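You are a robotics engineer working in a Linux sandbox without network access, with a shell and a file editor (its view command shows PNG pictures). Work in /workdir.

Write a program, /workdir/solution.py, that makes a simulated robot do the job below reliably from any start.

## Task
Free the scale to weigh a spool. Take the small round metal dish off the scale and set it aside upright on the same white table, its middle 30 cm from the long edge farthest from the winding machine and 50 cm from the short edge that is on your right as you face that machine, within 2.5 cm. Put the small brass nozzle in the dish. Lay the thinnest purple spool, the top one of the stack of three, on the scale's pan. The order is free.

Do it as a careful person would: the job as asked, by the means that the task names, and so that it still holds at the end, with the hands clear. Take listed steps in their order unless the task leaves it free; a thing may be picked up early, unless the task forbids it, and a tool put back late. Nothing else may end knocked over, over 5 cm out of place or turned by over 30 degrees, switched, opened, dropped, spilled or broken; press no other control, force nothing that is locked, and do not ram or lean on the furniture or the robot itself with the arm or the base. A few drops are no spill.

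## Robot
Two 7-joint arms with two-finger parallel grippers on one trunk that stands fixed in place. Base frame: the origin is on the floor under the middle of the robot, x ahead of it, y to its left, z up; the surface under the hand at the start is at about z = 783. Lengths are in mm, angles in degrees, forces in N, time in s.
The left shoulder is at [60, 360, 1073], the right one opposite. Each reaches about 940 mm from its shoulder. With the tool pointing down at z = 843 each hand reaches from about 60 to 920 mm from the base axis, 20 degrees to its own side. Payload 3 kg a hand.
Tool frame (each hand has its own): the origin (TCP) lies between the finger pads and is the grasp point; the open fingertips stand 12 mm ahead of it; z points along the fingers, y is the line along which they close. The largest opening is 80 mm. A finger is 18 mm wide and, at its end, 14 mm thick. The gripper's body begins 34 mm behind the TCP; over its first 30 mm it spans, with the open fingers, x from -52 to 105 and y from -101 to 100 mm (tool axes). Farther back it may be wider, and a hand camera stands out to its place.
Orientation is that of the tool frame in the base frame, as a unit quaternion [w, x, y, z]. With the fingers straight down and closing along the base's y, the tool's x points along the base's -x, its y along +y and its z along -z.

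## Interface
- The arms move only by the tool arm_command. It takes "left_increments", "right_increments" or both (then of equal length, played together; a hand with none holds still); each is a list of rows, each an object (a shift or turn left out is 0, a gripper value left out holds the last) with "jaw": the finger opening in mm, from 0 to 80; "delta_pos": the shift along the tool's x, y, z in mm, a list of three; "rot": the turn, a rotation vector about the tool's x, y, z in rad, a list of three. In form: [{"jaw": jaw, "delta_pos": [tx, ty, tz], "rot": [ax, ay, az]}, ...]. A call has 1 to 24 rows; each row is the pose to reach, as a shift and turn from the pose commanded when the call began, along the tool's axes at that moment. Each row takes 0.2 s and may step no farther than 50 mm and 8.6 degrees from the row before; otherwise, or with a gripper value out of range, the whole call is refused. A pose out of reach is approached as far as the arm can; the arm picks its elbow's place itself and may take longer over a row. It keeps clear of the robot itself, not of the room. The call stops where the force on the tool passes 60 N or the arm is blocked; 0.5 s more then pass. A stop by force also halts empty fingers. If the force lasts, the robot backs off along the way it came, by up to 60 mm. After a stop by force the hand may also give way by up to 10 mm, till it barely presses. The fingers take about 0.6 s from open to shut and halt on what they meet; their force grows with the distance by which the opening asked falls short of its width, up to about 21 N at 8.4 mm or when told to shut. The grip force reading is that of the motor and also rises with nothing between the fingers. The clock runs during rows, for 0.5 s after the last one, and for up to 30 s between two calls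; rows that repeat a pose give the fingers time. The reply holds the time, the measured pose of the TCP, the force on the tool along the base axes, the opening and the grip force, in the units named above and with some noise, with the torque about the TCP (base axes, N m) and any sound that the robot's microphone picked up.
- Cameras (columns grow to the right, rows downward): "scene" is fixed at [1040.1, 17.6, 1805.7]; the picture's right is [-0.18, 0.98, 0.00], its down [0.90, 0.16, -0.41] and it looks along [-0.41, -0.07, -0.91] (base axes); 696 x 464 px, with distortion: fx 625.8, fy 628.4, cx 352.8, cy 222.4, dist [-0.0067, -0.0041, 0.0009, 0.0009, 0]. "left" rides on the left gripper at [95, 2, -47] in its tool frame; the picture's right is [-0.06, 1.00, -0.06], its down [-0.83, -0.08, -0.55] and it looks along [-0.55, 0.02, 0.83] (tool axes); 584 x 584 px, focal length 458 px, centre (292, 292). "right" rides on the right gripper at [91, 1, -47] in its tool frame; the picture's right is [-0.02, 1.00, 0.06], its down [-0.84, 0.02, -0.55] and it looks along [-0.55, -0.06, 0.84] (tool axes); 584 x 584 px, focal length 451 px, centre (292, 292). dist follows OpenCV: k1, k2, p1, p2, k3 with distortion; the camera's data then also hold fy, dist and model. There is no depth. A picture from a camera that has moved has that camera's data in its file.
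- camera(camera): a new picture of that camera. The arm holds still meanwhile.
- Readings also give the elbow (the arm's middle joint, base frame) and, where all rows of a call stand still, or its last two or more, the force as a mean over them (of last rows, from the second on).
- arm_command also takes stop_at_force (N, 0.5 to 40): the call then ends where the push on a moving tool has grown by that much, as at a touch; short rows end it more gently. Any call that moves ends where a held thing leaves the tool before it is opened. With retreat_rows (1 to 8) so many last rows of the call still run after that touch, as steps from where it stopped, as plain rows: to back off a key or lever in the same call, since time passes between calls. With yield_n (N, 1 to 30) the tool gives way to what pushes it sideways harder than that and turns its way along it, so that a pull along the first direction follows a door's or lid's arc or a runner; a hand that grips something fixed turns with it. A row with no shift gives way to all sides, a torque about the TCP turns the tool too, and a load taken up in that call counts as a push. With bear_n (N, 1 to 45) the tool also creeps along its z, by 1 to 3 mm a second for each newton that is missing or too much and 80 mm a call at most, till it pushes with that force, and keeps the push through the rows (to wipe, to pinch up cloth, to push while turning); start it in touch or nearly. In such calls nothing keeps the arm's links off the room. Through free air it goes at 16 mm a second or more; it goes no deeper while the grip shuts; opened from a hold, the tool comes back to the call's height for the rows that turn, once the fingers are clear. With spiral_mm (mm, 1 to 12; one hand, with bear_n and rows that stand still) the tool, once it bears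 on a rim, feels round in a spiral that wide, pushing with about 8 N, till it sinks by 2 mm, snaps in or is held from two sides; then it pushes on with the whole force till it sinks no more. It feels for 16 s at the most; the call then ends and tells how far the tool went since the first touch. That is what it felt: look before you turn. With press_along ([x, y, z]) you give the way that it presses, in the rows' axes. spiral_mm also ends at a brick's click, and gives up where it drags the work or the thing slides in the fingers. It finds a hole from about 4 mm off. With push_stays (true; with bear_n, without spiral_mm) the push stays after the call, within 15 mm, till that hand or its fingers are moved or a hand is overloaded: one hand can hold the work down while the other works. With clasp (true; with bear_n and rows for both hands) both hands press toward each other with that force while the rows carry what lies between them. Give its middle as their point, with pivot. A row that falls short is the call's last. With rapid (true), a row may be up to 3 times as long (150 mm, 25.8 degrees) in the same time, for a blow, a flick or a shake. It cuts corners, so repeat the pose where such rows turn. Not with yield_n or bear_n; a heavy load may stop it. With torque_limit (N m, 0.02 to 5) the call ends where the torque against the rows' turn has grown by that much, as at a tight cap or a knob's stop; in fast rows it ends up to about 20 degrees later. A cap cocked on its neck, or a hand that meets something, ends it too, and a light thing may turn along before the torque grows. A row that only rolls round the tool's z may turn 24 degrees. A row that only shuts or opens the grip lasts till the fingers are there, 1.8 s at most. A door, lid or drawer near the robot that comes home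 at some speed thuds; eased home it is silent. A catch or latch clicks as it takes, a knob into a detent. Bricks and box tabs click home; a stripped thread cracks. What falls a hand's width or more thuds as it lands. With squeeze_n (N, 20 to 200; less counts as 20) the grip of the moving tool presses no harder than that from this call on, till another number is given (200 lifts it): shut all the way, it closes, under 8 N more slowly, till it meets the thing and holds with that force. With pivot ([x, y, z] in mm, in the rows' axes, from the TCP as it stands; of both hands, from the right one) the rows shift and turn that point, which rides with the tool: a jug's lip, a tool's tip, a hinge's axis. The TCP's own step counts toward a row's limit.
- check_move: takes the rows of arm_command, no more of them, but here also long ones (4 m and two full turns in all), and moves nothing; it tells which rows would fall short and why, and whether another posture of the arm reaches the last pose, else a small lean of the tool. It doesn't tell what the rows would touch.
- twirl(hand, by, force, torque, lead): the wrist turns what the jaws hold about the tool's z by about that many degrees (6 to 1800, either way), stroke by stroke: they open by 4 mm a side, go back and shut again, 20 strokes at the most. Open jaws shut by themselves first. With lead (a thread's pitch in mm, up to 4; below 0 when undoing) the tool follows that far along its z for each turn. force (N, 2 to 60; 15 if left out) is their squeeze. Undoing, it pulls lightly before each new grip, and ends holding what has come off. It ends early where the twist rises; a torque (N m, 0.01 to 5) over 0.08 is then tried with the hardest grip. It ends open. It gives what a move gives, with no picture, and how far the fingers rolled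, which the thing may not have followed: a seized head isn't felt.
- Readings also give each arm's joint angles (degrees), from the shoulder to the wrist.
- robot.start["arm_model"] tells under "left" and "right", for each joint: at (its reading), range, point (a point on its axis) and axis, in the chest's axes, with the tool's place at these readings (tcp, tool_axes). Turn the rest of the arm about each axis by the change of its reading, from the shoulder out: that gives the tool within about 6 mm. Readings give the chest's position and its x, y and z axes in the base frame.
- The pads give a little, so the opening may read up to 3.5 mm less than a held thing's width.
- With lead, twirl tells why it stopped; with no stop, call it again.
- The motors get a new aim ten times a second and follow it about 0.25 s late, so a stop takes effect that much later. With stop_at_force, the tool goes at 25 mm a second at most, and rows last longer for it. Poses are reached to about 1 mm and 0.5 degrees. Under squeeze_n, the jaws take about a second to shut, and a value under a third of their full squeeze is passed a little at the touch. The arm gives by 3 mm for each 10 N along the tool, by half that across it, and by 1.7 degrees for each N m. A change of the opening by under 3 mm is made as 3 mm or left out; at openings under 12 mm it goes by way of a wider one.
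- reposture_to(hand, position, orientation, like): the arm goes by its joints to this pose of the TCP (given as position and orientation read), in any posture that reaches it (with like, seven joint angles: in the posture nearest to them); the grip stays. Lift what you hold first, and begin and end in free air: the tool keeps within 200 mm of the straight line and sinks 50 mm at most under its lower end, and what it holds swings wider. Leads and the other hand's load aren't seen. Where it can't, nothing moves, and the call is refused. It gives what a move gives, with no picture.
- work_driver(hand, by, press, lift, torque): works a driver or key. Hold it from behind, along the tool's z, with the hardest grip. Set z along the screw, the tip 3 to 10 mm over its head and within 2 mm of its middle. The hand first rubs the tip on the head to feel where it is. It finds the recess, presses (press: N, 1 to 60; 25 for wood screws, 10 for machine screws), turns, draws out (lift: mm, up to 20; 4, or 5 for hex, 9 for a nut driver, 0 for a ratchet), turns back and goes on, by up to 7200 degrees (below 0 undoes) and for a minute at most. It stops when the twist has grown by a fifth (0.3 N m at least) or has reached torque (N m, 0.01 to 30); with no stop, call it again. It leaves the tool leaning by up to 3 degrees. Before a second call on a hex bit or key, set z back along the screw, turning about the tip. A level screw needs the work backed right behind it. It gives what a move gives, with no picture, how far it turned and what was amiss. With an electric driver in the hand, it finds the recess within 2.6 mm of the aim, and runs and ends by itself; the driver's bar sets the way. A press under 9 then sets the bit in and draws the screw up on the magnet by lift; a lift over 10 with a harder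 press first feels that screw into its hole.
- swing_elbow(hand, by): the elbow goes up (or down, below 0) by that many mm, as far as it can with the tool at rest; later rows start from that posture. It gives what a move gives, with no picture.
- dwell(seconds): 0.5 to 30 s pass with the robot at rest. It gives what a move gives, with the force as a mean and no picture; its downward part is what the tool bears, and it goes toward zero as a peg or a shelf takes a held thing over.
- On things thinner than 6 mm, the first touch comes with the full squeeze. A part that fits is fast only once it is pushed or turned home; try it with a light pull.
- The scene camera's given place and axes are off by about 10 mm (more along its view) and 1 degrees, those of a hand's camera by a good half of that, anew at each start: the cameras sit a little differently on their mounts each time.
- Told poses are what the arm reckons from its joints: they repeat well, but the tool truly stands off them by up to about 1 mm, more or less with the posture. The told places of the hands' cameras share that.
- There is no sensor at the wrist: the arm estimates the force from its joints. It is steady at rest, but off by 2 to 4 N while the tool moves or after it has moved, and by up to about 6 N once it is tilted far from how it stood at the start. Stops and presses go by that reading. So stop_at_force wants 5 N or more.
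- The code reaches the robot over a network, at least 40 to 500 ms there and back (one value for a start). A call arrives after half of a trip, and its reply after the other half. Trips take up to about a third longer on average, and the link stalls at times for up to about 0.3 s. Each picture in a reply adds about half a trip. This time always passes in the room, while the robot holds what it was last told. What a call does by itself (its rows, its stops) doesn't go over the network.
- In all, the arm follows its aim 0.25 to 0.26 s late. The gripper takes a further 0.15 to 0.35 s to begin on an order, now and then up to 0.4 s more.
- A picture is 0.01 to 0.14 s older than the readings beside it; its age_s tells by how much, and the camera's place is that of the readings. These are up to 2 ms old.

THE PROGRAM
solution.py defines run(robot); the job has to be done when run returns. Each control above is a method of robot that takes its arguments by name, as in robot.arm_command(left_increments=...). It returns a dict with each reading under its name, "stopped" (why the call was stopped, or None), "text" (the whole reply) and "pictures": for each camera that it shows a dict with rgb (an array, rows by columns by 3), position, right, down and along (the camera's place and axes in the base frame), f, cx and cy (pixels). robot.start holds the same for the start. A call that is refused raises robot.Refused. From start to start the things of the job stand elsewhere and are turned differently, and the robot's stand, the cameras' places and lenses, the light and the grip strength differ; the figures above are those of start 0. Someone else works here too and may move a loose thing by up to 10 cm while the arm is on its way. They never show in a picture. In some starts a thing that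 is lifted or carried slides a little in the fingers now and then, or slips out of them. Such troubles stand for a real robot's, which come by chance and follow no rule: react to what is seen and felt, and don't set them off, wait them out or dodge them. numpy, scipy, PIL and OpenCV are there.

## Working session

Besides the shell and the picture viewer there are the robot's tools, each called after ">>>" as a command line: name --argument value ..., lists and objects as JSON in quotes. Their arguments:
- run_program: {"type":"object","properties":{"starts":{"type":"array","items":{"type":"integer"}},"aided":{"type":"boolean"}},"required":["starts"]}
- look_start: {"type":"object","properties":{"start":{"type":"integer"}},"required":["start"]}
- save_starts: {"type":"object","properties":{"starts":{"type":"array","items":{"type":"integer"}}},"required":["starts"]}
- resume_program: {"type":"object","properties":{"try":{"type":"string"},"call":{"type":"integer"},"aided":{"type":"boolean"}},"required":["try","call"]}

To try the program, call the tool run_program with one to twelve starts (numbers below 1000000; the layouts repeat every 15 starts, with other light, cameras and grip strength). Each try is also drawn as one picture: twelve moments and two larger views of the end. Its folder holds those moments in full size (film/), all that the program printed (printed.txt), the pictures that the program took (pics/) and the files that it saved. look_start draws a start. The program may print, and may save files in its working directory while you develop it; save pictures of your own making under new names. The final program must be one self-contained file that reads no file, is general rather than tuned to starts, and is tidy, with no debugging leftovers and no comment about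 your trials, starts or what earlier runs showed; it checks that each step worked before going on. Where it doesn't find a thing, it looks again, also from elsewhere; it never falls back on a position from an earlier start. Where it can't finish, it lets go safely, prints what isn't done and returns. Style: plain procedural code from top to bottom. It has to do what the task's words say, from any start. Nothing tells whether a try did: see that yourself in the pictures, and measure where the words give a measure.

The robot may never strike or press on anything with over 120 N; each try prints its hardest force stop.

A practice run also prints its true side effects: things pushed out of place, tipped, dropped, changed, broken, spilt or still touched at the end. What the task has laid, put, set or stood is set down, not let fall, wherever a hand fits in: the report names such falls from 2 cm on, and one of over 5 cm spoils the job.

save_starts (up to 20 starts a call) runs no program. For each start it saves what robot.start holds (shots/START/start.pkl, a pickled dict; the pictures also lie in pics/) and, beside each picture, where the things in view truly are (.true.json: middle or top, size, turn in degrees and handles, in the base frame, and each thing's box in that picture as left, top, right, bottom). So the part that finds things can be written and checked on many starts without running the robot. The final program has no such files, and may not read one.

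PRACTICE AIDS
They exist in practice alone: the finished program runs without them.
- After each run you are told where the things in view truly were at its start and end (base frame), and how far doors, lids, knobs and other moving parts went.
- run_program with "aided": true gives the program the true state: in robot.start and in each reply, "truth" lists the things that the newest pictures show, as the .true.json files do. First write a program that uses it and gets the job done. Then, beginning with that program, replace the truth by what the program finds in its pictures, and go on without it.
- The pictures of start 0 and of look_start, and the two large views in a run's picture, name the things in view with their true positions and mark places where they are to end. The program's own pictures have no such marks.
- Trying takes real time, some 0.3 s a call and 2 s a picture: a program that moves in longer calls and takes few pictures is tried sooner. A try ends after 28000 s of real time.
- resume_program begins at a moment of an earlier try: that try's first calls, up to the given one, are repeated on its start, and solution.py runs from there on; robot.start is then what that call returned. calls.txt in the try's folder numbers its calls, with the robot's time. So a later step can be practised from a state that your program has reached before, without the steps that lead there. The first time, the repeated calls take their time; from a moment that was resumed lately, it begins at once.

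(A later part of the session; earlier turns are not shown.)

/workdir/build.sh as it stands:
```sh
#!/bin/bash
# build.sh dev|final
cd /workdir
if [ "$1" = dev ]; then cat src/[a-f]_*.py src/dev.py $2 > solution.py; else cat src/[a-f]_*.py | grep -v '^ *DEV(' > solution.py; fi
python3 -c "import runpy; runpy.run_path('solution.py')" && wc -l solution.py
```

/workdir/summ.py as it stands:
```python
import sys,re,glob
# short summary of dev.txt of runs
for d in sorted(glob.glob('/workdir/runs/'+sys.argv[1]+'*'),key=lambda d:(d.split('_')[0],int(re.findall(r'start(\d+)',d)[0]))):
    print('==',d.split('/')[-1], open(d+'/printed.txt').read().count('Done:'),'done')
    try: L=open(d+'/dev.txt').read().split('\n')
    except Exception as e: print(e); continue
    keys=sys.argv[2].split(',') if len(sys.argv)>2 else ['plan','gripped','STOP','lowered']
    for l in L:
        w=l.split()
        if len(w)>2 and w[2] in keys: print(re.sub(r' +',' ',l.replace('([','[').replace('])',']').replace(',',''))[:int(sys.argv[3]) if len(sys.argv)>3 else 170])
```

View /workdir/runs/010_start1/film.png

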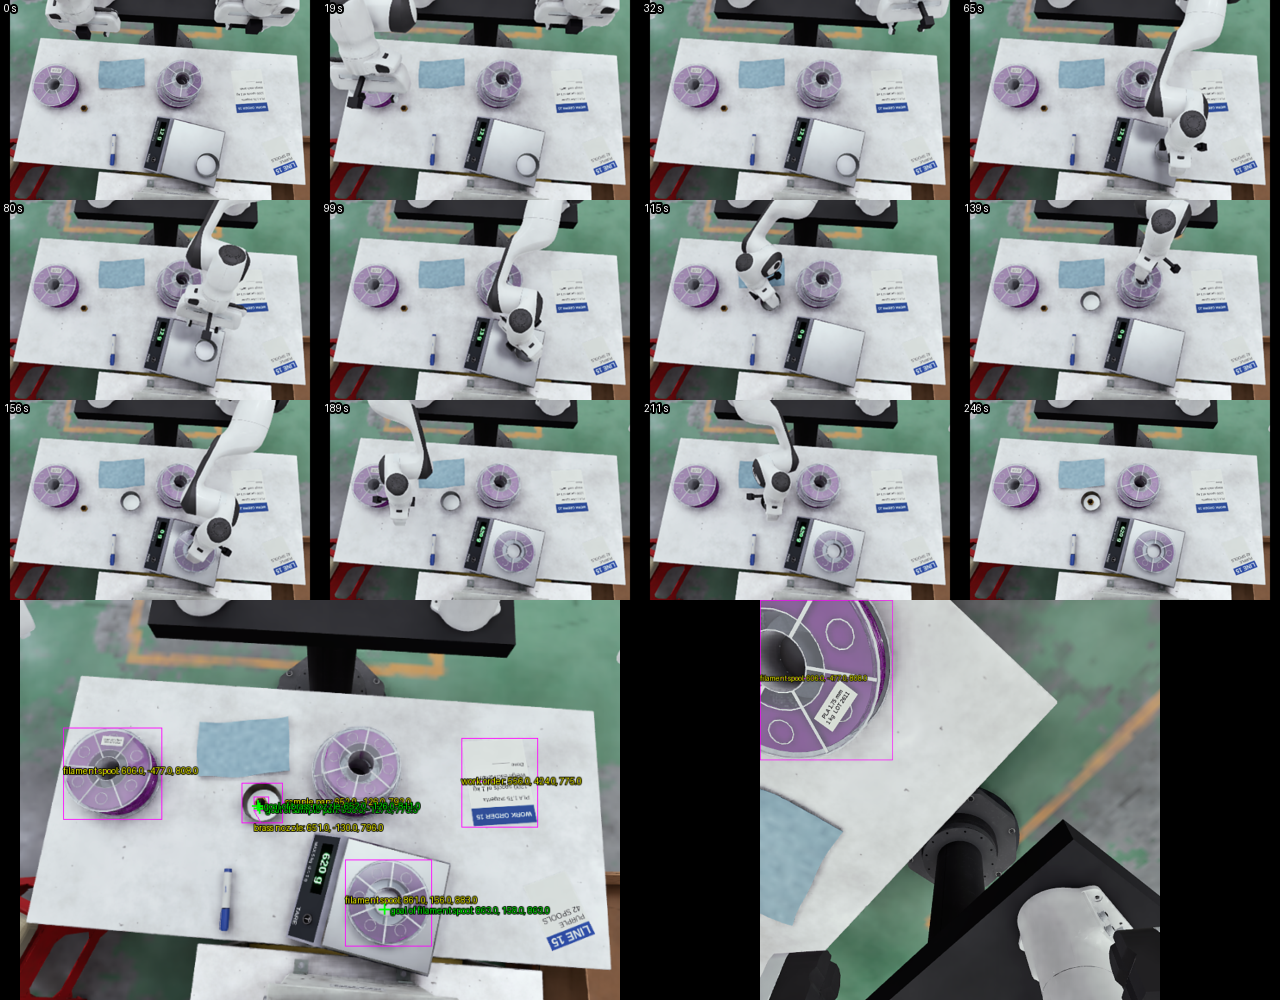

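>>> run_program --starts '[2,3,5,6,7,8,9,10,11,12,13,14]' --aided true

```text
start 2: the program ran to its end; ended at 188 s after 99 calls; force stops 0; side effects: none; picture: runs/011_start2/film.png
truly, at the start (base frame, mm): sample pan middle [804.0, 18.0, 894.0], turned -118.0 degrees; weighing table top top [648.0, -73.0, 789.0], turned -97.0 degrees; brass nozzle middle [780.0, -360.0, 806.0], turned -34.0 degrees; filament spool middle [592.0, 14.0, 925.0], turned -77.0 degrees; counting scale pan top [873.0, 49.0, 877.0], turned -21.0 degrees; filament spool middle [589.0, 14.0, 880.0], turned -143.0 degrees; filament spool middle [583.0, 12.0, 822.0], turned -87.0 degrees; work order middle [592.0, 342.0, 789.0], its own corners [[485.0, 414.0, 789.0], [488.0, 266.0, 789.0], [698.0, 270.0, 789.0], [695.0, 418.0, 790.0]], 100% lying open; counting scale middle [860.0, 15.0, 833.0], turned -21.0 degrees
truly, at the end (base frame, mm): sample pan middle [626.0, -213.0, 806.0], turned -122.0 degrees; weighing table top top [648.0, -73.0, 789.0], turned -97.0 degrees; brass nozzle middle [625.0, -214.0, 809.0], turned -39.0 degrees; filament spool middle [872.0, 50.0, 897.0], turned -77.0 degrees; counting scale pan top [873.0, 49.0, 877.0], turned -21.0 degrees; filament spool middle [544.0, -560.0, 822.0], turned -97.0 degrees; work order middle [592.0, 342.0, 789.0], its own corners [[485.0, 414.0, 789.0], [488.0, 266.0, 789.0], [698.0, 270.0, 789.0], [695.0, 418.0, 790.0]], 100% lying open
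truly, parts that move: counting scale tare key slides from 0 (shut) to 2 (open) mm: -0 at the start, -0 to -0 on the way, -0 at the end
Done: the dish set aside at its spot on the table
Done: the top spool laid on the scale's pan
Done: the nozzle put in the dish

start 3: the program ran to its end; ended at 213 s after 113 calls; force stops 0; side effects: none; picture: runs/011_start3/film.png
truly, at the start (base frame, mm): sample pan middle [854.0, 65.0, 894.0], turned -86.0 degrees; weighing table top top [648.0, -32.0, 788.0], turned -91.0 degrees; brass nozzle middle [730.0, -325.0, 805.0], turned -43.0 degrees; filament spool middle [580.0, 61.0, 924.0], turned 148.0 degrees; counting scale pan top [859.0, 102.0, 876.0], turned -14.0 degrees; filament spool middle [579.0, 65.0, 879.0], turned -141.0 degrees; filament spool middle [578.0, 53.0, 821.0], turned -90.0 degrees; cleaning rag middle [501.0, -236.0, 789.0], its own corners [[414.0, -135.0, 789.0], [441.0, -350.0, 789.0], [580.0, -336.0, 789.0], [554.0, -121.0, 789.0]], 100% lying open
truly, at the end (base frame, mm): sample pan middle [643.0, -178.0, 806.0], turned -84.0 degrees; weighing table top top [648.0, -32.0, 788.0], turned -91.0 degrees; brass nozzle middle [638.0, -179.0, 809.0], turned -53.0 degrees; filament spool middle [856.0, 99.0, 896.0], turned 149.0 degrees; counting scale pan top [859.0, 102.0, 876.0], turned -14.0 degrees; filament spool middle [592.0, -527.0, 821.0], turned -91.0 degrees; work order middle [551.0, 375.0, 789.0], its own corners [[438.0, 437.0, 788.0], [456.0, 290.0, 788.0], [664.0, 314.0, 789.0], [647.0, 461.0, 790.0]], 100% lying open
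truly, parts that move: counting scale tare key slides from 0 (shut) to 2 (open) mm: -0 at the start, -0 to -0 on the way, -0 at the end; line fifteen winder clamp lever turns from 0 (shut) to 70 (open) degrees: 0 at the start, 0 to 0 on the way, 0 at the end
Done: the dish set aside at its spot on the table
Done: the top spool laid on the scale's pan
Done: the nozzle put in the dish

start 5: the program ran to its end; ended at 335 s after 175 calls; force stops 0; side effects: none; picture: runs/011_start5/film.png
truly, at the start (base frame, mm): sample pan middle [799.0, 237.0, 892.0], turned 24.0 degrees; weighing table top top [635.0, 31.0, 786.0], turned -85.0 degrees; brass nozzle middle [814.0, -410.0, 803.0], turned -54.0 degrees; filament spool middle [561.0, 103.0, 922.0], turned 151.0 degrees; counting scale pan top [818.0, 177.0, 874.0], turned -7.0 degrees; filament spool middle [554.0, 102.0, 877.0], turned 132.0 degrees; marker pen middle [781.0, -144.0, 795.0], turned -71.0 degrees; cleaning rag middle [512.0, -189.0, 787.0], its own corners [[414.0, -98.0, 787.0], [465.0, -309.0, 787.0], [602.0, -279.0, 787.0], [551.0, -68.0, 787.0]], 100% lying open; filament spool middle [543.0, 97.0, 819.0], turned -92.0 degrees; filament spool middle [636.0, -467.0, 819.0], turned -85.0 degrees; counting scale tare key middle [869.0, 20.0, 839.0], slid to -0.0 (shut 0.0, open 2.0)
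truly, at the end (base frame, mm): sample pan middle [645.0, -114.0, 804.0], turned 23.0 degrees; weighing table top top [635.0, 31.0, 786.0], turned -85.0 degrees; brass nozzle middle [643.0, -115.0, 807.0], turned -37.0 degrees; filament spool middle [816.0, 180.0, 894.0], turned 154.0 degrees; counting scale pan top [818.0, 177.0, 874.0], turned -7.0 degrees; work order middle [492.0, 425.0, 786.0], its own corners [[373.0, 472.0, 786.0], [407.0, 328.0, 786.0], [612.0, 377.0, 786.0], [578.0, 521.0, 787.0]], 100% lying open; filament spool middle [636.0, -467.0, 819.0], turned -85.0 degrees
truly, parts that move: counting scale tare key slides from 0 (shut) to 2 (open) mm: -0 at the start, -0 to -0 on the way, -0 at the end; line fifteen winder length dial turns from 0 (shut) to 100 (open) degrees: 100 at the start, 100 to 100 on the way, 100 at the end; line fifteen winder clamp lever turns from 0 (shut) to 70 (open) degrees: 0 at the start, 0 to 0 on the way, 0 at the end
Done: the dish set aside at its spot on the table
Done: the top spool laid on the scale's pan
Done: the nozzle put in the dish

start 6: the program ran to its end; ended at 206 s after 99 calls; force stops 0; side effects: none; picture: runs/011_start6/film.png
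truly, at the start (base frame, mm): sample pan middle [916.0, 179.0, 879.0], turned -177.0 degrees; weighing table top top [713.0, 39.0, 773.0], turned -91.0 degrees; brass nozzle middle [819.0, -393.0, 790.0], turned -73.0 degrees; filament spool middle [603.0, 117.0, 909.0], turned -63.0 degrees; counting scale pan top [882.0, 189.0, 861.0], turned -11.0 degrees; filament spool middle [602.0, 114.0, 864.0], turned -179.0 degrees; work order middle [614.0, 446.0, 773.0], its own corners [[500.0, 506.0, 773.0], [519.0, 359.0, 773.0], [727.0, 385.0, 773.0], [709.0, 532.0, 774.0]], 100% lying open; filament spool middle [612.0, 119.0, 806.0], turned -109.0 degrees; cleaning rag middle [568.0, -166.0, 774.0], its own corners [[481.0, -66.0, 774.0], [509.0, -281.0, 774.0], [649.0, -266.0, 774.0], [620.0, -50.0, 774.0]], 100% lying open; filament spool middle [662.0, -456.0, 806.0], turned -91.0 degrees; counting scale middle [875.0, 154.0, 817.0], turned -11.0 degrees
truly, at the end (base frame, mm): sample pan middle [707.0, -106.0, 791.0], turned -178.0 degrees; weighing table top top [713.0, 39.0, 773.0], turned -91.0 degrees; brass nozzle middle [707.0, -108.0, 794.0], turned -73.0 degrees; filament spool middle [882.0, 190.0, 881.0], turned -63.0 degrees; counting scale pan top [882.0, 189.0, 861.0], turned -11.0 degrees; filament spool middle [662.0, -456.0, 806.0], turned -91.0 degrees; work order middle [614.0, 446.0, 773.0], its own corners [[500.0, 506.0, 773.0], [519.0, 359.0, 773.0], [727.0, 385.0, 773.0], [709.0, 532.0, 774.0]], 100% lying open
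truly, parts that move: counting scale tare key slides from 0 (shut) to 2 (open) mm: -0 at the start, -0 to -0 on the way, -0 at the end; line fifteen winder clamp lever turns from 0 (shut) to 70 (open) degrees: 0 at the start, 0 to 0 on the way, 0 at the end; line fifteen winder length dial turns from 0 (shut) to 100 (open) degrees: 100 at the start, 100 to 100 on the way, 100 at the end
Done: the dish set aside at its spot on the table
Done: the top spool laid on the scale's pan
Done: the nozzle put in the dish

start 7: the program ran to its end; ended at 235 s after 116 calls; force stops 0; side effects: none; picture: runs/011_start7/film.png
truly, at the start (base frame, mm): sample pan middle [901.0, 170.0, 878.0], turned -117.0 degrees; weighing table top top [649.0, 57.0, 772.0], turned -90.0 degrees; brass nozzle middle [861.0, -216.0, 789.0], turned -132.0 degrees; filament spool middle [567.0, 121.0, 908.0], turned -40.0 degrees; counting scale pan top [843.0, 189.0, 860.0], turned -16.0 degrees; filament spool middle [565.0, 120.0, 863.0], turned 80.0 degrees; filament spool middle [567.0, 126.0, 805.0], turned -93.0 degrees; work order middle [541.0, 462.0, 772.0], its own corners [[426.0, 519.0, 772.0], [448.0, 373.0, 772.0], [656.0, 404.0, 772.0], [634.0, 550.0, 773.0]], 100% lying open; cleaning rag middle [508.0, -151.0, 773.0], its own corners [[419.0, -52.0, 773.0], [452.0, -267.0, 773.0], [591.0, -249.0, 773.0], [558.0, -34.0, 773.0]], 100% lying open
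truly, at the end (base frame, mm): sample pan middle [645.0, -88.0, 790.0], turned -70.0 degrees; weighing table top top [649.0, 57.0, 772.0], turned -90.0 degrees; brass nozzle middle [646.0, -90.0, 793.0], turned -121.0 degrees; filament spool middle [842.0, 187.0, 880.0], turned -40.0 degrees; counting scale pan top [843.0, 189.0, 860.0], turned -16.0 degrees; work order middle [541.0, 462.0, 772.0], its own corners [[426.0, 519.0, 772.0], [448.0, 373.0, 772.0], [656.0, 404.0, 772.0], [634.0, 550.0, 773.0]], 100% lying open; filament spool middle [608.0, -439.0, 805.0], turned -90.0 degrees
truly, parts that move: counting scale tare key slides from 0 (shut) to 2 (open) mm: -0 at the start, -0 to -0 on the way, -0 at the end; line fifteen winder clamp lever turns from 0 (shut) to 70 (open) degrees: 0 at the start, 0 to 0 on the way, 0 at the end; line fifteen winder reset button slides from 0 (shut) to 4 (open) mm: -0 at the start, -0 to -0 on the way, -0 at the end; line fifteen winder spindle turns from 0 (shut) to 360 (open) degrees: 0 at the start, 0 to 0 on the way, 0 at the end
Done: the dish set aside at its spot on the table
Done: the top spool laid on the scale's pan
Done: the nozzle put in the dish

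start 8: the program ran to its end; ended at 194 s after 113 calls; force stops 0; side effects: none; picture: runs/011_start8/film.png
truly, at the start (base frame, mm): sample pan middle [772.0, 222.0, 880.0], turned 23.0 degrees; weighing table top top [666.0, 75.0, 775.0], turned -85.0 degrees; brass nozzle middle [872.0, -212.0, 792.0], turned -71.0 degrees; filament spool middle [552.0, 145.0, 911.0], turned -14.0 degrees; counting scale pan top [802.0, 223.0, 863.0], turned 5.0 degrees; filament spool middle [551.0, 153.0, 866.0], turned 102.0 degrees; cleaning rag middle [542.0, -144.0, 775.0], its own corners [[445.0, -53.0, 775.0], [494.0, -264.0, 775.0], [632.0, -235.0, 775.0], [582.0, -24.0, 775.0]], 100% lying open; work order middle [526.0, 469.0, 775.0], its own corners [[407.0, 518.0, 775.0], [440.0, 373.0, 775.0], [645.0, 421.0, 775.0], [612.0, 565.0, 776.0]], 100% lying open; filament spool middle [550.0, 138.0, 808.0], turned -89.0 degrees
truly, at the end (base frame, mm): sample pan middle [673.0, -71.0, 792.0], turned 20.0 degrees; weighing table top top [666.0, 75.0, 775.0], turned -85.0 degrees; brass nozzle middle [680.0, -70.0, 795.0], turned -73.0 degrees; filament spool middle [804.0, 227.0, 883.0], turned -12.0 degrees; counting scale pan top [802.0, 223.0, 863.0], turned 5.0 degrees; work order middle [526.0, 469.0, 775.0], its own corners [[407.0, 518.0, 775.0], [440.0, 373.0, 775.0], [645.0, 421.0, 775.0], [612.0, 565.0, 776.0]], 100% lying open; filament spool middle [664.0, -423.0, 808.0], turned -85.0 degrees
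truly, parts that move: counting scale tare key slides from 0 (shut) to 2 (open) mm: -0 at the start, -0 to -0 on the way, -0 at the end; line fifteen winder clamp lever turns from 0 (shut) to 70 (open) degrees: 0 at the start, 0 to 0 on the way, 0 at the end; line fifteen winder spindle turns from 0 (shut) to 360 (open) degrees: 0 at the start, 0 to 0 on the way, 0 at the end
Done: the dish set aside at its spot on the table
Done: the top spool laid on the scale's pan
Done: the nozzle put in the dish

start 9: the program ran to its end; ended at 209 s after 100 calls; force stops 0; side effects: none; picture: runs/011_start9/film.png
truly, at the start (base frame, mm): sample pan middle [839.0, 43.0, 879.0], turned 13.0 degrees; weighing table top top [646.0, -71.0, 773.0], turned -93.0 degrees; brass nozzle middle [769.0, -388.0, 790.0], turned -120.0 degrees; filament spool middle [589.0, -8.0, 909.0], turned 127.0 degrees; counting scale pan top [868.0, 56.0, 861.0], turned -13.0 degrees; filament spool middle [588.0, -4.0, 864.0], turned -129.0 degrees; cleaning rag middle [491.0, -269.0, 774.0], its own corners [[409.0, -165.0, 774.0], [426.0, -381.0, 774.0], [566.0, -373.0, 774.0], [548.0, -156.0, 774.0]], 100% lying open; marker pen middle [758.0, -279.0, 782.0], turned -57.0 degrees; filament spool middle [587.0, 2.0, 806.0], turned -98.0 degrees; filament spool middle [571.0, -563.0, 806.0], turned -93.0 degrees
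truly, at the end (base frame, mm): sample pan middle [634.0, -216.0, 791.0], turned 12.0 degrees; weighing table top top [646.0, -71.0, 773.0], turned -93.0 degrees; brass nozzle middle [633.0, -219.0, 794.0], turned -120.0 degrees; filament spool middle [868.0, 60.0, 881.0], turned 129.0 degrees; counting scale pan top [868.0, 56.0, 861.0], turned -13.0 degrees; filament spool middle [571.0, -563.0, 806.0], turned -93.0 degrees; work order middle [565.0, 340.0, 774.0], its own corners [[455.0, 405.0, 774.0], [466.0, 258.0, 774.0], [676.0, 274.0, 774.0], [664.0, 422.0, 775.0]], 100% lying open
truly, parts that move: counting scale tare key slides from 0 (shut) to 2 (open) mm: -0 at the start, -0 to -0 on the way, -0 at the end; line fifteen winder clamp lever turns from 0 (shut) to 70 (open) degrees: 0 at the start, 0 to 0 on the way, 0 at the end; line fifteen winder spindle turns from 0 (shut) to 360 (open) degrees: 0 at the start, 0 to 0 on the way, 0 at the end
Done: the dish set aside at its spot on the table
Done: the top spool laid on the scale's pan
Done: the nozzle put in the dish

start 10: the program ran to its end; ended at 185 s after 99 calls; force stops 0; side effects: none; picture: runs/011_start10/film.png
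truly, at the start (base frame, mm): sample pan middle [833.0, 139.0, 891.0], turned 2.0 degrees; weighing table top top [709.0, -33.0, 786.0], turned -94.0 degrees; brass nozzle middle [905.0, -278.0, 802.0], turned -131.0 degrees; filament spool middle [614.0, 36.0, 921.0], turned 98.0 degrees; counting scale pan top [875.0, 96.0, 873.0], turned -14.0 degrees; filament spool middle [610.0, 36.0, 876.0], turned -165.0 degrees; work order middle [630.0, 378.0, 786.0], its own corners [[520.0, 444.0, 786.0], [531.0, 296.0, 786.0], [740.0, 312.0, 786.0], [729.0, 460.0, 787.0]], 100% lying open; cleaning rag middle [553.0, -231.0, 786.0], its own corners [[472.0, -126.0, 786.0], [489.0, -342.0, 786.0], [629.0, -334.0, 786.0], [611.0, -118.0, 786.0]], 100% lying open; filament spool middle [618.0, 40.0, 818.0], turned -108.0 degrees
truly, at the end (base frame, mm): sample pan middle [693.0, -177.0, 803.0], turned -29.0 degrees; weighing table top top [709.0, -33.0, 786.0], turned -94.0 degrees; brass nozzle middle [700.0, -181.0, 806.0], turned -147.0 degrees; filament spool middle [870.0, 100.0, 893.0], turned 102.0 degrees; counting scale pan top [875.0, 96.0, 873.0], turned -14.0 degrees; filament spool middle [633.0, -525.0, 818.0], turned -94.0 degrees; work order middle [630.0, 378.0, 786.0], its own corners [[520.0, 444.0, 786.0], [531.0, 296.0, 786.0], [740.0, 312.0, 786.0], [729.0, 460.0, 787.0]], 100% lying open
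truly, parts that move: counting scale tare key slides from 0 (shut) to 2 (open) mm: -0 at the start, -0 to -0 on the way, -0 at the end
Done: the dish set aside at its spot on the table
Done: the top spool laid on the scale's pan
Done: the nozzle put in the dish

start 11: the program ran to its end; ended at 198 s after 100 calls; force stops 0; side effects: none; picture: runs/011_start11/film.png
truly, at the start (base frame, mm): sample pan middle [843.0, -16.0, 890.0], turned 17.0 degrees; weighing table top top [624.0, -88.0, 784.0], turned -95.0 degrees; brass nozzle middle [788.0, -576.0, 801.0], turned 46.0 degrees; filament spool middle [550.0, -12.0, 920.0], turned -174.0 degrees; counting scale pan top [836.0, 38.0, 872.0], turned -18.0 degrees; filament spool middle [553.0, -11.0, 875.0], turned -27.0 degrees; filament spool middle [547.0, -13.0, 817.0], turned -110.0 degrees; counting scale middle [825.0, 4.0, 828.0], turned -18.0 degrees; cleaning rag middle [463.0, -281.0, 785.0], its own corners [[384.0, -174.0, 785.0], [394.0, -391.0, 785.0], [535.0, -387.0, 785.0], [524.0, -170.0, 785.0]], 100% lying open; work order middle [558.0, 325.0, 785.0], its own corners [[450.0, 394.0, 785.0], [456.0, 246.0, 785.0], [666.0, 255.0, 785.0], [659.0, 403.0, 786.0]], 100% lying open; filament spool middle [533.0, -578.0, 817.0], turned -95.0 degrees
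truly, at the end (base frame, mm): sample pan middle [607.0, -231.0, 802.0], turned 30.0 degrees; weighing table top top [624.0, -88.0, 784.0], turned -95.0 degrees; brass nozzle middle [605.0, -234.0, 805.0], turned 45.0 degrees; filament spool middle [834.0, 38.0, 892.0], turned -173.0 degrees; counting scale pan top [836.0, 38.0, 872.0], turned -18.0 degrees; filament spool middle [533.0, -578.0, 817.0], turned -95.0 degrees; work order middle [558.0, 325.0, 785.0], its own corners [[450.0, 394.0, 785.0], [456.0, 246.0, 785.0], [666.0, 255.0, 785.0], [659.0, 403.0, 786.0]], 100% lying open; cleaning rag middle [463.0, -281.0, 785.0], its own corners [[384.0, -174.0, 785.0], [394.0, -391.0, 785.0], [535.0, -387.0, 785.0], [524.0, -170.0, 785.0]], 100% lying open
truly, parts that move: counting scale tare key slides from 0 (shut) to 2 (open) mm: -0 at the start, -0 to -0 on the way, -0 at the end
Done: the dish set aside at its spot on the table
Done: the top spool laid on the scale's pan
Done: the nozzle put in the dish

start 12: the program ran to its end; ended at 234 s after 122 calls; force stops 0; side effects: none; picture: runs/011_start12/film.png
truly, at the start (base frame, mm): sample pan middle [928.0, 160.0, 877.0], turned 169.0 degrees; weighing table top top [663.0, 11.0, 772.0], turned -90.0 degrees; brass nozzle middle [833.0, -259.0, 789.0], turned 106.0 degrees; filament spool middle [582.0, 92.0, 908.0], turned -54.0 degrees; counting scale pan top [867.0, 162.0, 860.0], turned -7.0 degrees; filament spool middle [582.0, 95.0, 863.0], turned -167.0 degrees; filament spool middle [576.0, 88.0, 805.0], turned -86.0 degrees; work order middle [555.0, 416.0, 772.0], its own corners [[441.0, 474.0, 772.0], [462.0, 327.0, 772.0], [670.0, 358.0, 772.0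], [649.0, 504.0, 773.0]], 100% lying open; cleaning rag middle [521.0, -197.0, 772.0], its own corners [[432.0, -98.0, 772.0], [464.0, -313.0, 772.0], [604.0, -295.0, 772.0], [571.0, -80.0, 772.0]], 100% lying open
truly, at the end (base frame, mm): sample pan middle [659.0, -134.0, 789.0], turned -160.0 degrees; weighing table top top [663.0, 11.0, 772.0], turned -90.0 degrees; brass nozzle middle [662.0, -134.0, 792.0], turned 108.0 degrees; filament spool middle [868.0, 157.0, 880.0], turned -58.0 degrees; counting scale pan top [867.0, 162.0, 860.0], turned -7.0 degrees; filament spool middle [621.0, -485.0, 805.0], turned -90.0 degrees; work order middle [555.0, 416.0, 772.0], its own corners [[441.0, 474.0, 772.0], [462.0, 327.0, 772.0], [670.0, 358.0, 772.0], [649.0, 504.0, 773.0]], 100% lying open
truly, parts that move: line fifteen winder length dial turns from 0 (shut) to 100 (open) degrees: 100 at the start, 100 to 100 on the way, 100 at the end; counting scale tare key slides from 0 (shut) to 2 (open) mm: -0 at the start, -0 to -0 on the way, -0 at the end; line fifteen winder clamp lever turns from 0 (shut) to 70 (open) degrees: 0 at the start, 0 to 0 on the way, 0 at the end; line fifteen winder emergency stop knob slides from 0 (shut) to 14 (open) mm: 0 at the start, 0 to 0 on the way, 0 at the end; line fifteen winder reset button slides from 0 (shut) to 4 (open) mm: -0 at the start, -0 to -0 on the way, -0 at the end; line fifteen winder spindle turns from 0 (shut) to 360 (open) degrees: 0 at the start, 0 to 0 on the way, 0 at the end
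Done: the dish set aside at its spot on the table
Done: the top spool laid on the scale's pan
Done: the nozzle put in the dish

start 13: the program ran to its end; ended at 263 s after 136 calls; force stops 0; side effects: none; picture: runs/011_start13/film.png
truly, at the start (base frame, mm): sample pan middle [809.0, 240.0, 895.0], turned 104.0 degrees; weighing table top top [662.0, 95.0, 789.0], turned -84.0 degrees; brass nozzle middle [827.0, -268.0, 806.0], turned 147.0 degrees; filament spool middle [582.0, 160.0, 925.0], turned -88.0 degrees; counting scale pan top [844.0, 262.0, 877.0], turned -3.0 degrees; cleaning rag middle [543.0, -126.0, 790.0], its own corners [[444.0, -37.0, 790.0], [498.0, -247.0, 790.0], [635.0, -215.0, 790.0], [581.0, -5.0, 790.0]], 100% lying open; filament spool middle [582.0, 161.0, 880.0], turned -100.0 degrees; filament spool middle [671.0, -403.0, 822.0], turned -84.0 degrees; filament spool middle [581.0, 173.0, 822.0], turned -78.0 degrees
truly, at the end (base frame, mm): sample pan middle [674.0, -50.0, 807.0], turned 104.0 degrees; weighing table top top [662.0, 95.0, 789.0], turned -84.0 degrees; brass nozzle middle [677.0, -50.0, 810.0], turned 113.0 degrees; filament spool middle [840.0, 262.0, 897.0], turned -89.0 degrees; counting scale pan top [844.0, 262.0, 877.0], turned -3.0 degrees; work order middle [514.0, 487.0, 790.0], its own corners [[394.0, 532.0, 790.0], [430.0, 389.0, 790.0], [634.0, 441.0, 790.0], [597.0, 584.0, 791.0]], 100% lying open; filament spool middle [671.0, -403.0, 822.0], turned -84.0 degrees
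truly, parts that move: counting scale tare key slides from 0 (shut) to 2 (open) mm: -0 at the start, -0 to -0 on the way, -0 at the end; line fifteen winder clamp lever turns from 0 (shut) to 70 (open) degrees: 0 at the start, 0 to 0 on the way, 0 at the end
Done: the dish set aside at its spot on the table
Done: the top spool laid on the scale's pan
Done: the nozzle put in the dish

start 14: the program ran to its end; ended at 194 s after 98 calls; force stops 0; side effects: none; picture: runs/011_start14/film.png
truly, at the start (base frame, mm): sample pan middle [875.0, 75.0, 896.0], turned 46.0 degrees; weighing table top top [678.0, -1.0, 790.0], turned -92.0 degrees; brass nozzle middle [850.0, -437.0, 807.0], turned 20.0 degrees; filament spool middle [588.0, 65.0, 926.0], turned 57.0 degrees; counting scale pan top [882.0, 124.0, 878.0], turned -14.0 degrees; filament spool middle [593.0, 67.0, 881.0], turned 174.0 degrees; filament spool middle [616.0, -495.0, 823.0], turned -92.0 degrees; filament spool middle [604.0, 71.0, 823.0], turned -84.0 degrees; work order middle [587.0, 408.0, 790.0], its own corners [[475.0, 470.0, 790.0], [490.0, 323.0, 790.0], [699.0, 345.0, 790.0], [683.0, 492.0, 791.0]], 100% lying open; cleaning rag middle [528.0, -203.0, 791.0], its own corners [[443.0, -100.0, 791.0], [467.0, -316.0, 791.0], [607.0, -304.0, 791.0], [583.0, -88.0, 791.0]], 100% lying open
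truly, at the end (base frame, mm): sample pan middle [665.0, -149.0, 807.0], turned 94.0 degrees; weighing table top top [678.0, -1.0, 790.0], turned -92.0 degrees; brass nozzle middle [667.0, -145.0, 811.0], turned 50.0 degrees; filament spool middle [884.0, 127.0, 898.0], turned 59.0 degrees; counting scale pan top [882.0, 124.0, 878.0], turned -14.0 degrees; filament spool middle [616.0, -495.0, 823.0], turned -92.0 degrees; work order middle [587.0, 408.0, 790.0], its own corners [[475.0, 470.0, 790.0], [490.0, 323.0, 790.0], [699.0, 345.0, 790.0], [683.0, 492.0, 791.0]], 100% lying open
truly, parts that move: line fifteen winder clamp lever turns from 0 (shut) to 70 (open) degrees: 0 at the start, 0 to 0 on the way, 0 at the end; counting scale tare key slides from 0 (shut) to 2 (open) mm: -0 at the start, -0 to -0 on the way, -0 at the end
Done: the dish set aside at its spot on the table
Done: the top spool laid on the scale's pan
Done: the nozzle put in the dish
```

```bash
cd /workdir && cp -r src src_v1 && ./build.sh final && cp solution.py final_v1.py && ./build.sh dev; python3 summ.py 011 gripped,STOP 150 | awk '/==/{printf "\n%s ",$0;next} /gripped/{printf "[%s %s %s] ",$4,$5,$6;next} {printf "\n   %s\n", $0}'; echo; python3 summ.py 011_start5 locate,plan,still,carried,lowered,STOP
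```

```text
1140 solution.py
1182 solution.py

== 011_start2 3 done [dish 4.6 29.0] [spool 58.0 29.3] [nozzle 31.2 29.3] 
== 011_start3 3 done [dish 4.5 36.9] [spool 56.2 37.2] [nozzle 31.0 36.7] 
    28 152 STOP carry stopped in row 5 (right hand): the held thing left the tool; the commanded pose is now the [] [694.2 -266.9 832.7]
[nozzle 31.0 37.1] 
== 011_start5 3 done [dish 3.1 22.5] [spool 56.2 22.6] [nozzle 31.2 22.9] [nozzle 30.7 23.4] [dish 4.2 22.9] [nozzle 31.2 22.5] 
== 011_start6 3 done [dish 4.4 52.9] [spool 55.4 52.6] [nozzle 30.8 52.5] 
== 011_start7 3 done [dish 3.1 32.4] [spool 56.3 31.7] [nozzle 31.1 31.6] 
    28 159 STOP carry stopped in row 9 (right hand): the held thing left the tool; the commanded pose is now the [] [748.1 -150.8 817.2]
[nozzle 30.8 32.0] 
== 011_start8 3 done [dish 3.0 22.8] [spool 54.8 23.3] [nozzle 31.1 22.8] 
== 011_start9 3 done [dish 3.9 44.1] [spool 55.8 43.4] [nozzle 30.6 44.1] 
== 011_start10 3 done [dish 3.8 47.7] [spool 55.4 47.5] [nozzle 31.0 48.2] 
== 011_start11 3 done [dish 4.4 37.3] [spool 57.5 37.2] [nozzle 30.7 36.8] 
== 011_start12 3 done [dish 4.9 22.8] [spool 57.6 22.9] [nozzle 30.8 22.7] 
    28 154 STOP carry stopped in row 6 (right hand): the held thing left the tool; the commanded pose is now the [] [832.7 -258.7 815.9]
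[nozzle 31.3 23.0] 
== 011_start13 3 done [dish 4.5 59.6] [spool 55.2 60.2] [nozzle 30.5 60.0] 
    28 148 STOP carry stopped in row 6 (right hand): the held thing left the tool; the commanded pose is now the [] [826.5 -266.3 835.6]
[nozzle 30.5 59.5] 
    31 172 STOP carry stopped in row 5 (right hand): the held thing left the tool; the commanded pose is now the [] [829.0 -265.9 835.9]
[nozzle 30.5 59.7] 
    34 197 STOP carry stopped in row 6 (right hand): the held thing left the tool; the commanded pose is now the [] [842.4 -269.2 836.3]
[nozzle 30.5 59.7] 
== 011_start14 3 done [dish 4.7 25.5] [spool 56.2 23.9] [nozzle 30.8 25.1] 
== 011_start5 3 done
 17 54 locate dish 0 ([798. 237.6 907.9] 0.89 0 0.994) TRUE [799.0 237.0 892.0] 0
 17 54 plan dish 0.0 ('left' [777.1 201.5 894.9] [150. -0. -11.] [ 621.7 -150.1 808. ] [150. -0. -11.])
 18 64 still dish 0.79 [798. 237.6 907.9] TRUE [799.0 237.0 892.0] 0
 18 77 carried dish None 3.1 23.3 [ 620.9 -150.5 840.7] [56.0 58.0 -18.2 64.9 5.5 61.5 13.0]
 18 81 lowered -1.3 False [-0.2 1.1 1.9] 3.4
 20 96 locate dish 0 ([ 643. -114.5 821.4] 0.89 0 0.994) TRUE [643.0 -115.0 804.0] 0
 22 101 locate spool 0 ([561.7 102.7 940.8] 0.84 0 1.01) TRUE [561.0 103.0 922.0] 0
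 22 101 plan spool 0.0 ('left' [534.2 150.4 922.8] [30. -0. 0.] [787.7 226.1 892.6] [30. -0. 0.])
 23 108 still spool 0.73 [561.7 102.7 940.8] TRUE [561.0 103.0 922.0] 0
 23 120 carried spool None 55.6 21.8 [788. 226.2 915.5] [9.4 43.6 1.3 76.7 -0.8 59.4 -139.1]
 23 124 lowered 2.2 True [1.9 1.3 -2.7] 55.1
 25 134 locate spool 0 ([816.8 180.4 911.3] 0.83 0 1.009) TRUE [816.0 180.0 894.0] 0
 27 144 locate nozzle 0 ([ 814.9 -410.8 792. ] 0.75 0 0.983) TRUE [814.0 -410.0 803.0] 0
 27 144 plan nozzle 1.21 ('right' [ 814.9 -410.8 799. ] [ 6.1 -0. 0. ] [ 643. -114.5 802. ] [21.1 -0. 0. ])
 28 148 still nozzle 1.16 [-1.3 0.6 0. ] TRUE [814.0 -410.0 803.0] 0
 28 161 carried nozzle None 14.6 22.9 [ 641.8 -115.7 849.6] [29.3 31.5 -6.8 109.2 5.9 39.5 -182.3]
 30 168 locate nozzle 0 ([ 638.6 -118.7 792. ] 0.74 0 0.969) TRUE [638.0 -119.0 803.0] 0
 32 173 locate dish 0 ([616. -59.7 821. ] 0.87 0 0.995) TRUE [616.0 -60.0 804.0] 0
 34 177 locate dish 1 ([615.9 -59. 820.5] 0.86 0 0.996) TRUE [616.0 -60.0 804.0] 0
 36 182 locate nozzle 0 ([ 638.5 -118.6 792. ] 0.77 0 0.992) TRUE [638.0 -119.0 803.0] 0
 36 182 plan nozzle 1000.0 False
 38 186 locate dish 0 ([616.4 -58.9 820.7] 0.86 0 1.001) TRUE [616.0 -60.0 804.0] 0
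 40 190 locate nozzle 0 ([ 638.4 -118.7 792. ] 0.77 0 0.982) TRUE [638.0 -119.0 803.0] 0
 40 190 plan nozzle 36.9 ('right' [ 638.4 -123.2 801.7] [-269.9 25. -0. ] [ 548.4 -153.2 801.7] [-269.9 25. -0. ])
 41 203 still nozzle 0.82 [-0. 0.2 0. ] TRUE [638.0 -119.0 803.0] 0
 41 213 carried nozzle None 30.7 23.3 [ 548.4 -153.1 832.7] [63.9 28.9 -44.6 129.5 72.8 44.9 53.3]
 41 217 lowered 3.8 True [-0.3 2.6 2.2] 30.7
 41 218 lowered 3.8 True [-2.6 1.7 1.4] 30.7
 43 234 locate dish 0 ([616.2 -59.2 820.6] 0.84 0 1.001) TRUE [616.0 -60.0 804.0] 0
 43 234 plan dish 0.39 ('right' [658.2 -59.2 807.6] [-90. -0. -11.] [ 684.6 -114. 808. ] [-90. -0. -11.])
 44 241 still dish 0.77 [616.2 -59.2 820.6] TRUE [616.0 -60.0 804.0] 0
 44 252 carried dish None 4.2 23.2 [ 684.6 -113.4 838.9] [40.1 46.5 -24.6 86.7 24.4 62.5 -83.0]
 44 256 lowered -1.1 False [-1.6 1.7 3.5] 4.2
 46 267 locate dish 0 ([ 644.4 -113.8 821. ] 0.86 0 0.993) TRUE [644.0 -115.0 804.0] 0
 48 272 locate spool 0 ([817.7 180. 912.2] 0.81 0 1.001) TRUE [816.0 180.0 894.0] 0
 50 278 locate nozzle 0 ([ 548.2 -149.9 792. ] 0.73 0 0.978) TRUE [548.0 -149.0 804.0] 1
 50 278 plan nozzle 0.72 ('right' [ 548.2 -149.9 799. ] [-156. -0. 0.] [ 644.4 -113.8 802. ] [-156. -0. 0.])
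 51 287 still nozzle 1.18 [1.6 1.9 0. ] TRUE [548.0 -149.0 804.0] 1
 51 297 carried nozzle None 31.2 22.2 [ 644.3 -114.2 847.4] [56.8 39.0 -36.6 106.9 31.9 44.8 -20.9]
 52 297 still dish 0.71 [ 644.4 -113.8 821. ] TRUE [644.0 -115.0 804.0] 0
 52 302 lowered 1.0 True [-1.7 1.8 -0.1] 31.2
 54 315 locate nozzle 0 ([ 642.9 -116. 792. ] 0.83 0 0.983) TRUE [643.0 -115.0 807.0] 0
 56 320 locate dish 0 ([ 645.3 -113.4 821.4] 0.88 0 0.988) TRUE [645.0 -114.0 804.0] 0
 58 325 locate spool 0 ([818.1 180.2 911.7] 0.81 0 1.006) TRUE [816.0 180.0 894.0] 0
 60 330 locate nozzle 0 ([ 642.8 -115.8 792. ] 0.83 0 0.992) TRUE [643.0 -115.0 807.0] 0
```

```bash
cd /workdir && python3 summ.py 011 gripped,lowered,still,carried 150 | awk '/==/{printf "\n%s ",$2;next} /gripped/{printf "| %s %s: ",$4,$5;next} /lowered/{printf "%s%s ",$4,($5=="True"?"*":"");next} /still/{ if ($5<0.6) printf "(still %s %s) ",$4,$5}'; echo; python3 summ.py 011 plan | awk '/==/{printf "\n%s ",$2;next} {printf "%s %s %s; ",$4,$5,$6}'
```

```text
011_start2 | dish 4.6: -0.0 | spool 58.0: -0.5* | nozzle 31.2: 1.4* 
011_start3 | dish 4.5: 0.2 | spool 56.2: 20.8* | nozzle 31.0: | nozzle 31.0: 0.6* 
011_start5 | dish 3.1: -1.3 | spool 56.2: 2.2* | nozzle 31.2: | nozzle 30.7: 3.8* 3.8* | dish 4.2: -1.1 | nozzle 31.2: 1.0* 
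011_start6 | dish 4.4: -2.0 | spool 55.4: 1.1* | nozzle 30.8: 0.9* 
011_start7 | dish 3.1: 0.1 | spool 56.3: 0.5* | nozzle 31.1: | nozzle 30.8: 1.0 
011_start8 | dish 3.0: -1.4 | spool 54.8: -1.3 (still nozzle 0.2) | nozzle 31.1: 1.4* 
011_start9 | dish 3.9: 0.1 | spool 55.8: -1.6 | nozzle 30.6: 1.0* 
011_start10 | dish 3.8: -0.2 | spool 55.4: -3.6 | nozzle 31.0: 0.3* 
011_start11 | dish 4.4: -1.0 | spool 57.5: 19.9* | nozzle 30.7: 0.8* 
011_start12 | dish 4.9: 0.8* | spool 57.6: 2.6* | nozzle 30.8: (still nozzle 0.0) | nozzle 31.3: 1.1* 
011_start13 | dish 4.5: -1.0 | spool 55.2: -0.3 | nozzle 30.5: | nozzle 30.5: | nozzle 30.5: | nozzle 30.5: 1.4* 
011_start14 | dish 4.7: -0.2* | spool 56.2: -1.7 | nozzle 30.8: 0.9* 

011_start2 dish 0.5 ('right'; spool 1.77 ('left'; nozzle 0.68 ('right'; 
011_start3 dish 0.09 ('left'; spool 0.07 ('left'; nozzle 1.43 ('right'; nozzle 1.0 ('right'; 
011_start5 dish 0.0 ('left'; spool 0.0 ('left'; nozzle 1.21 ('right'; nozzle 1000.0 False; nozzle 36.9 ('right'; dish 0.39 ('right'; nozzle 0.72 ('right'; 
011_start6 dish 0.65 ('left'; spool 0.06 ('left'; nozzle 1.97 ('right'; 
011_start7 dish 0.41 ('left'; spool 0.0 ('left'; nozzle 1.79 ('right'; nozzle 4.71 ('right'; 
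011_start8 dish 0.0 ('left'; spool 0.0 ('left'; nozzle 2.21 ('right'; nozzle 4.15 ('right'; 
011_start9 dish 0.7 ('left'; spool 0.79 ('left'; nozzle 0.53 ('right'; 
011_start10 dish 1.23 ('left'; spool 1.72 ('left'; nozzle 3.72 ('right'; 
011_start11 dish 0.67 ('right'; spool 0.6 ('left'; nozzle 0.68 ('right'; 
011_start12 dish 1.16 ('left'; spool 0.0 ('left'; nozzle 0.48 ('right'; nozzle 0.5 ('right'; nozzle 0.48 ('right'; 
011_start13 dish 0.0 ('left'; spool 0.0 ('left'; nozzle 0.49 ('right'; nozzle 0.7 ('right'; nozzle 0.79 ('right'; nozzle 1.19 ('right'; 
011_start14 dish 0.68 ('left'; spool 0.51 ('left'; nozzle 1.28 ('right'; 
```

```bash
cd /workdir && for k in 3 11; do python3 summ.py 011_start$k plan,gripped,carried,lowered,locate 190 | grep -A3 -B1 'gripped spool' | head -5; done; ls runs/011_start3/film runs/011_start11/film | tr '\n' ' '; awk '$2>100 && $2<128' runs/011_start11/calls.txt | tr '\n' ';'; echo;  awk '$2>98 && $2<128' runs/011_start3/calls.txt | tr '\n' ';'; python3 summ.py 011_start12 plan,gripped,carried,lowered,locate,still,STOP 150 | grep nozzle
```

```text
 22 92 plan spool 0.07 ('left' [528.5 76.1 925. ] [75. -0. 0.] [804.9 117.5 898.2] [75. -0. 0.])
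 23 104 gripped spool 56.2 37.2
 23 111 carried spool None 55.0 36.4 [804.4 115.6 921. ] [17.3 55.2 1.5 55.3 -1.1 69.5 -86.6]
 23 114 lowered 20.8 True [-1.1 -0.5 -1.0] 55.0
 25 124 locate spool 0 ([857.7 99. 916.5] 0.84 0 1.012) TRUE [856.0 99.0 896.0] 0
 22 92 plan spool 0.6 ('left' [498.6 1.7 920.6] [75. -0. 0.] [782.7 53.1 892.6] [75. -0. 0.])
 23 110 gripped spool 57.5 37.2
 23 116 carried spool None 57.7 36.7 [783.3 52.4 912.9] [13.1 58.4 19.1 53.1 -16.8 70.9 -76.1]
 23 119 lowered 19.9 True [2.5 -0.7 -0.6] 57.7
 25 129 locate spool 0 ([836.4 36.9 910.9] 0.87 0 1.007) TRUE [834.0 38.0 892.0] 0
runs/011_start11/film: 00_0s.png 01_11s.png 02_28s.png 03_50s.png 04_68s.png 05_81s.png 06_105s.png 07_116s.png 08_137s.png 09_154s.png 10_184s.png 11_198s.png  runs/011_start3/film: 00_0s.png 01_10s.png 02_29s.png 03_49s.png 04_71s.png 05_82s.png 06_104s.png 07_118s.png 08_147s.png 09_166s.png 10_195s.png 11_213s.png 51 102.2 s arm_command;52 104.9 s arm_command;53 105.0 s camera;54 108.1 s arm_command;55 110.4 s arm_command;56 111.9 s arm_command;57 116.3 s arm_command;58 117.5 s arm_command;59 119.0 s arm_command;60 120.4 s arm_command;61 122.6 s arm_command;62 127.1 s arm_command;63 127.2 s camera;
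51 99.3 s arm_command;52 99.4 s camera;53 102.5 s arm_command;54 104.3 s arm_command;55 105.7 s arm_command;56 111.0 s arm_command;57 112.4 s arm_command;58 114.1 s arm_command;59 116.2 s arm_command;60 118.4 s arm_command;61 122.7 s arm_command;62 122.7 s camera;63 124.5 s arm_command;64 124.5 s camera; 27 141 locate nozzle 0 ([ 833.1 -258.6 778.2] 0.76 0 0.978) TRUE [833.0 -259.0 789.0] 0
 27 141 plan nozzle 0.48 ('right' [ 832.5 -258.4 785.9] [-20. 5. 0.] [ 660.7 -134.4 788.9] [-20. 5. 0.])
 28 146 still nozzle 1.05 [-1.2 0.6 0. ] TRUE [833.0 -259.0 789.0] 0
 28 152 gripped nozzle 30.8 22.7
 28 154 carried nozzle stopped in row 6 (right hand): the held thing left the tool; the commanded pose is now the measured one 20.7 0.1 [ 832.7 -258.7
 30 162 locate nozzle 0 ([ 830.2 -256.9 778.2] 0.72 0 0.973) TRUE [830.0 -257.0 789.0] 0
 30 162 plan nozzle 0.5 ('right' [ 830. -256.3 785.9] [-77.3 5. 0. ] [ 660. -135. 788.9] [-77.3 5. 0. ])
 31 168 still nozzle 0.0 [0. 0. 0.] TRUE [846.0 -327.0 789.0] 0
 33 176 locate nozzle 0 ([ 845.9 -328.1 778.2] 0.53 0 0.989) TRUE [846.0 -327.0 789.0] 0
 35 180 locate nozzle 1 ([ 846.4 -327. 778.2] 0.74 0 0.987) TRUE [846.0 -327.0 789.0] 0
 35 180 plan nozzle 0.48 ('right' [ 845.7 -326.9 785.9] [-8.5 5. 0. ] [ 660.7 -134.2 788.9] [-8.5 5. 0. ])
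 36 185 still nozzle 1.06 [-1.1 0.5 0. ] TRUE [846.0 -327.0 789.0] 0
 36 191 gripped nozzle 31.3 23.0
 36 197 carried nozzle None 31.3 23.3 [ 660.5 -134.6 834.9] [35.6 34.3 -15.1 109.7 10.9 33.4 -157.1]
 39 211 locate nozzle 0 ([ 662.3 -133.3 778.2] 0.75 0 0.984) TRUE [662.0 -134.0 792.0] 0
 45 229 locate nozzle 0 ([ 661.8 -133.6 778.2] 0.7 0 0.983) TRUE [662.0 -134.0 792.0] 0
```

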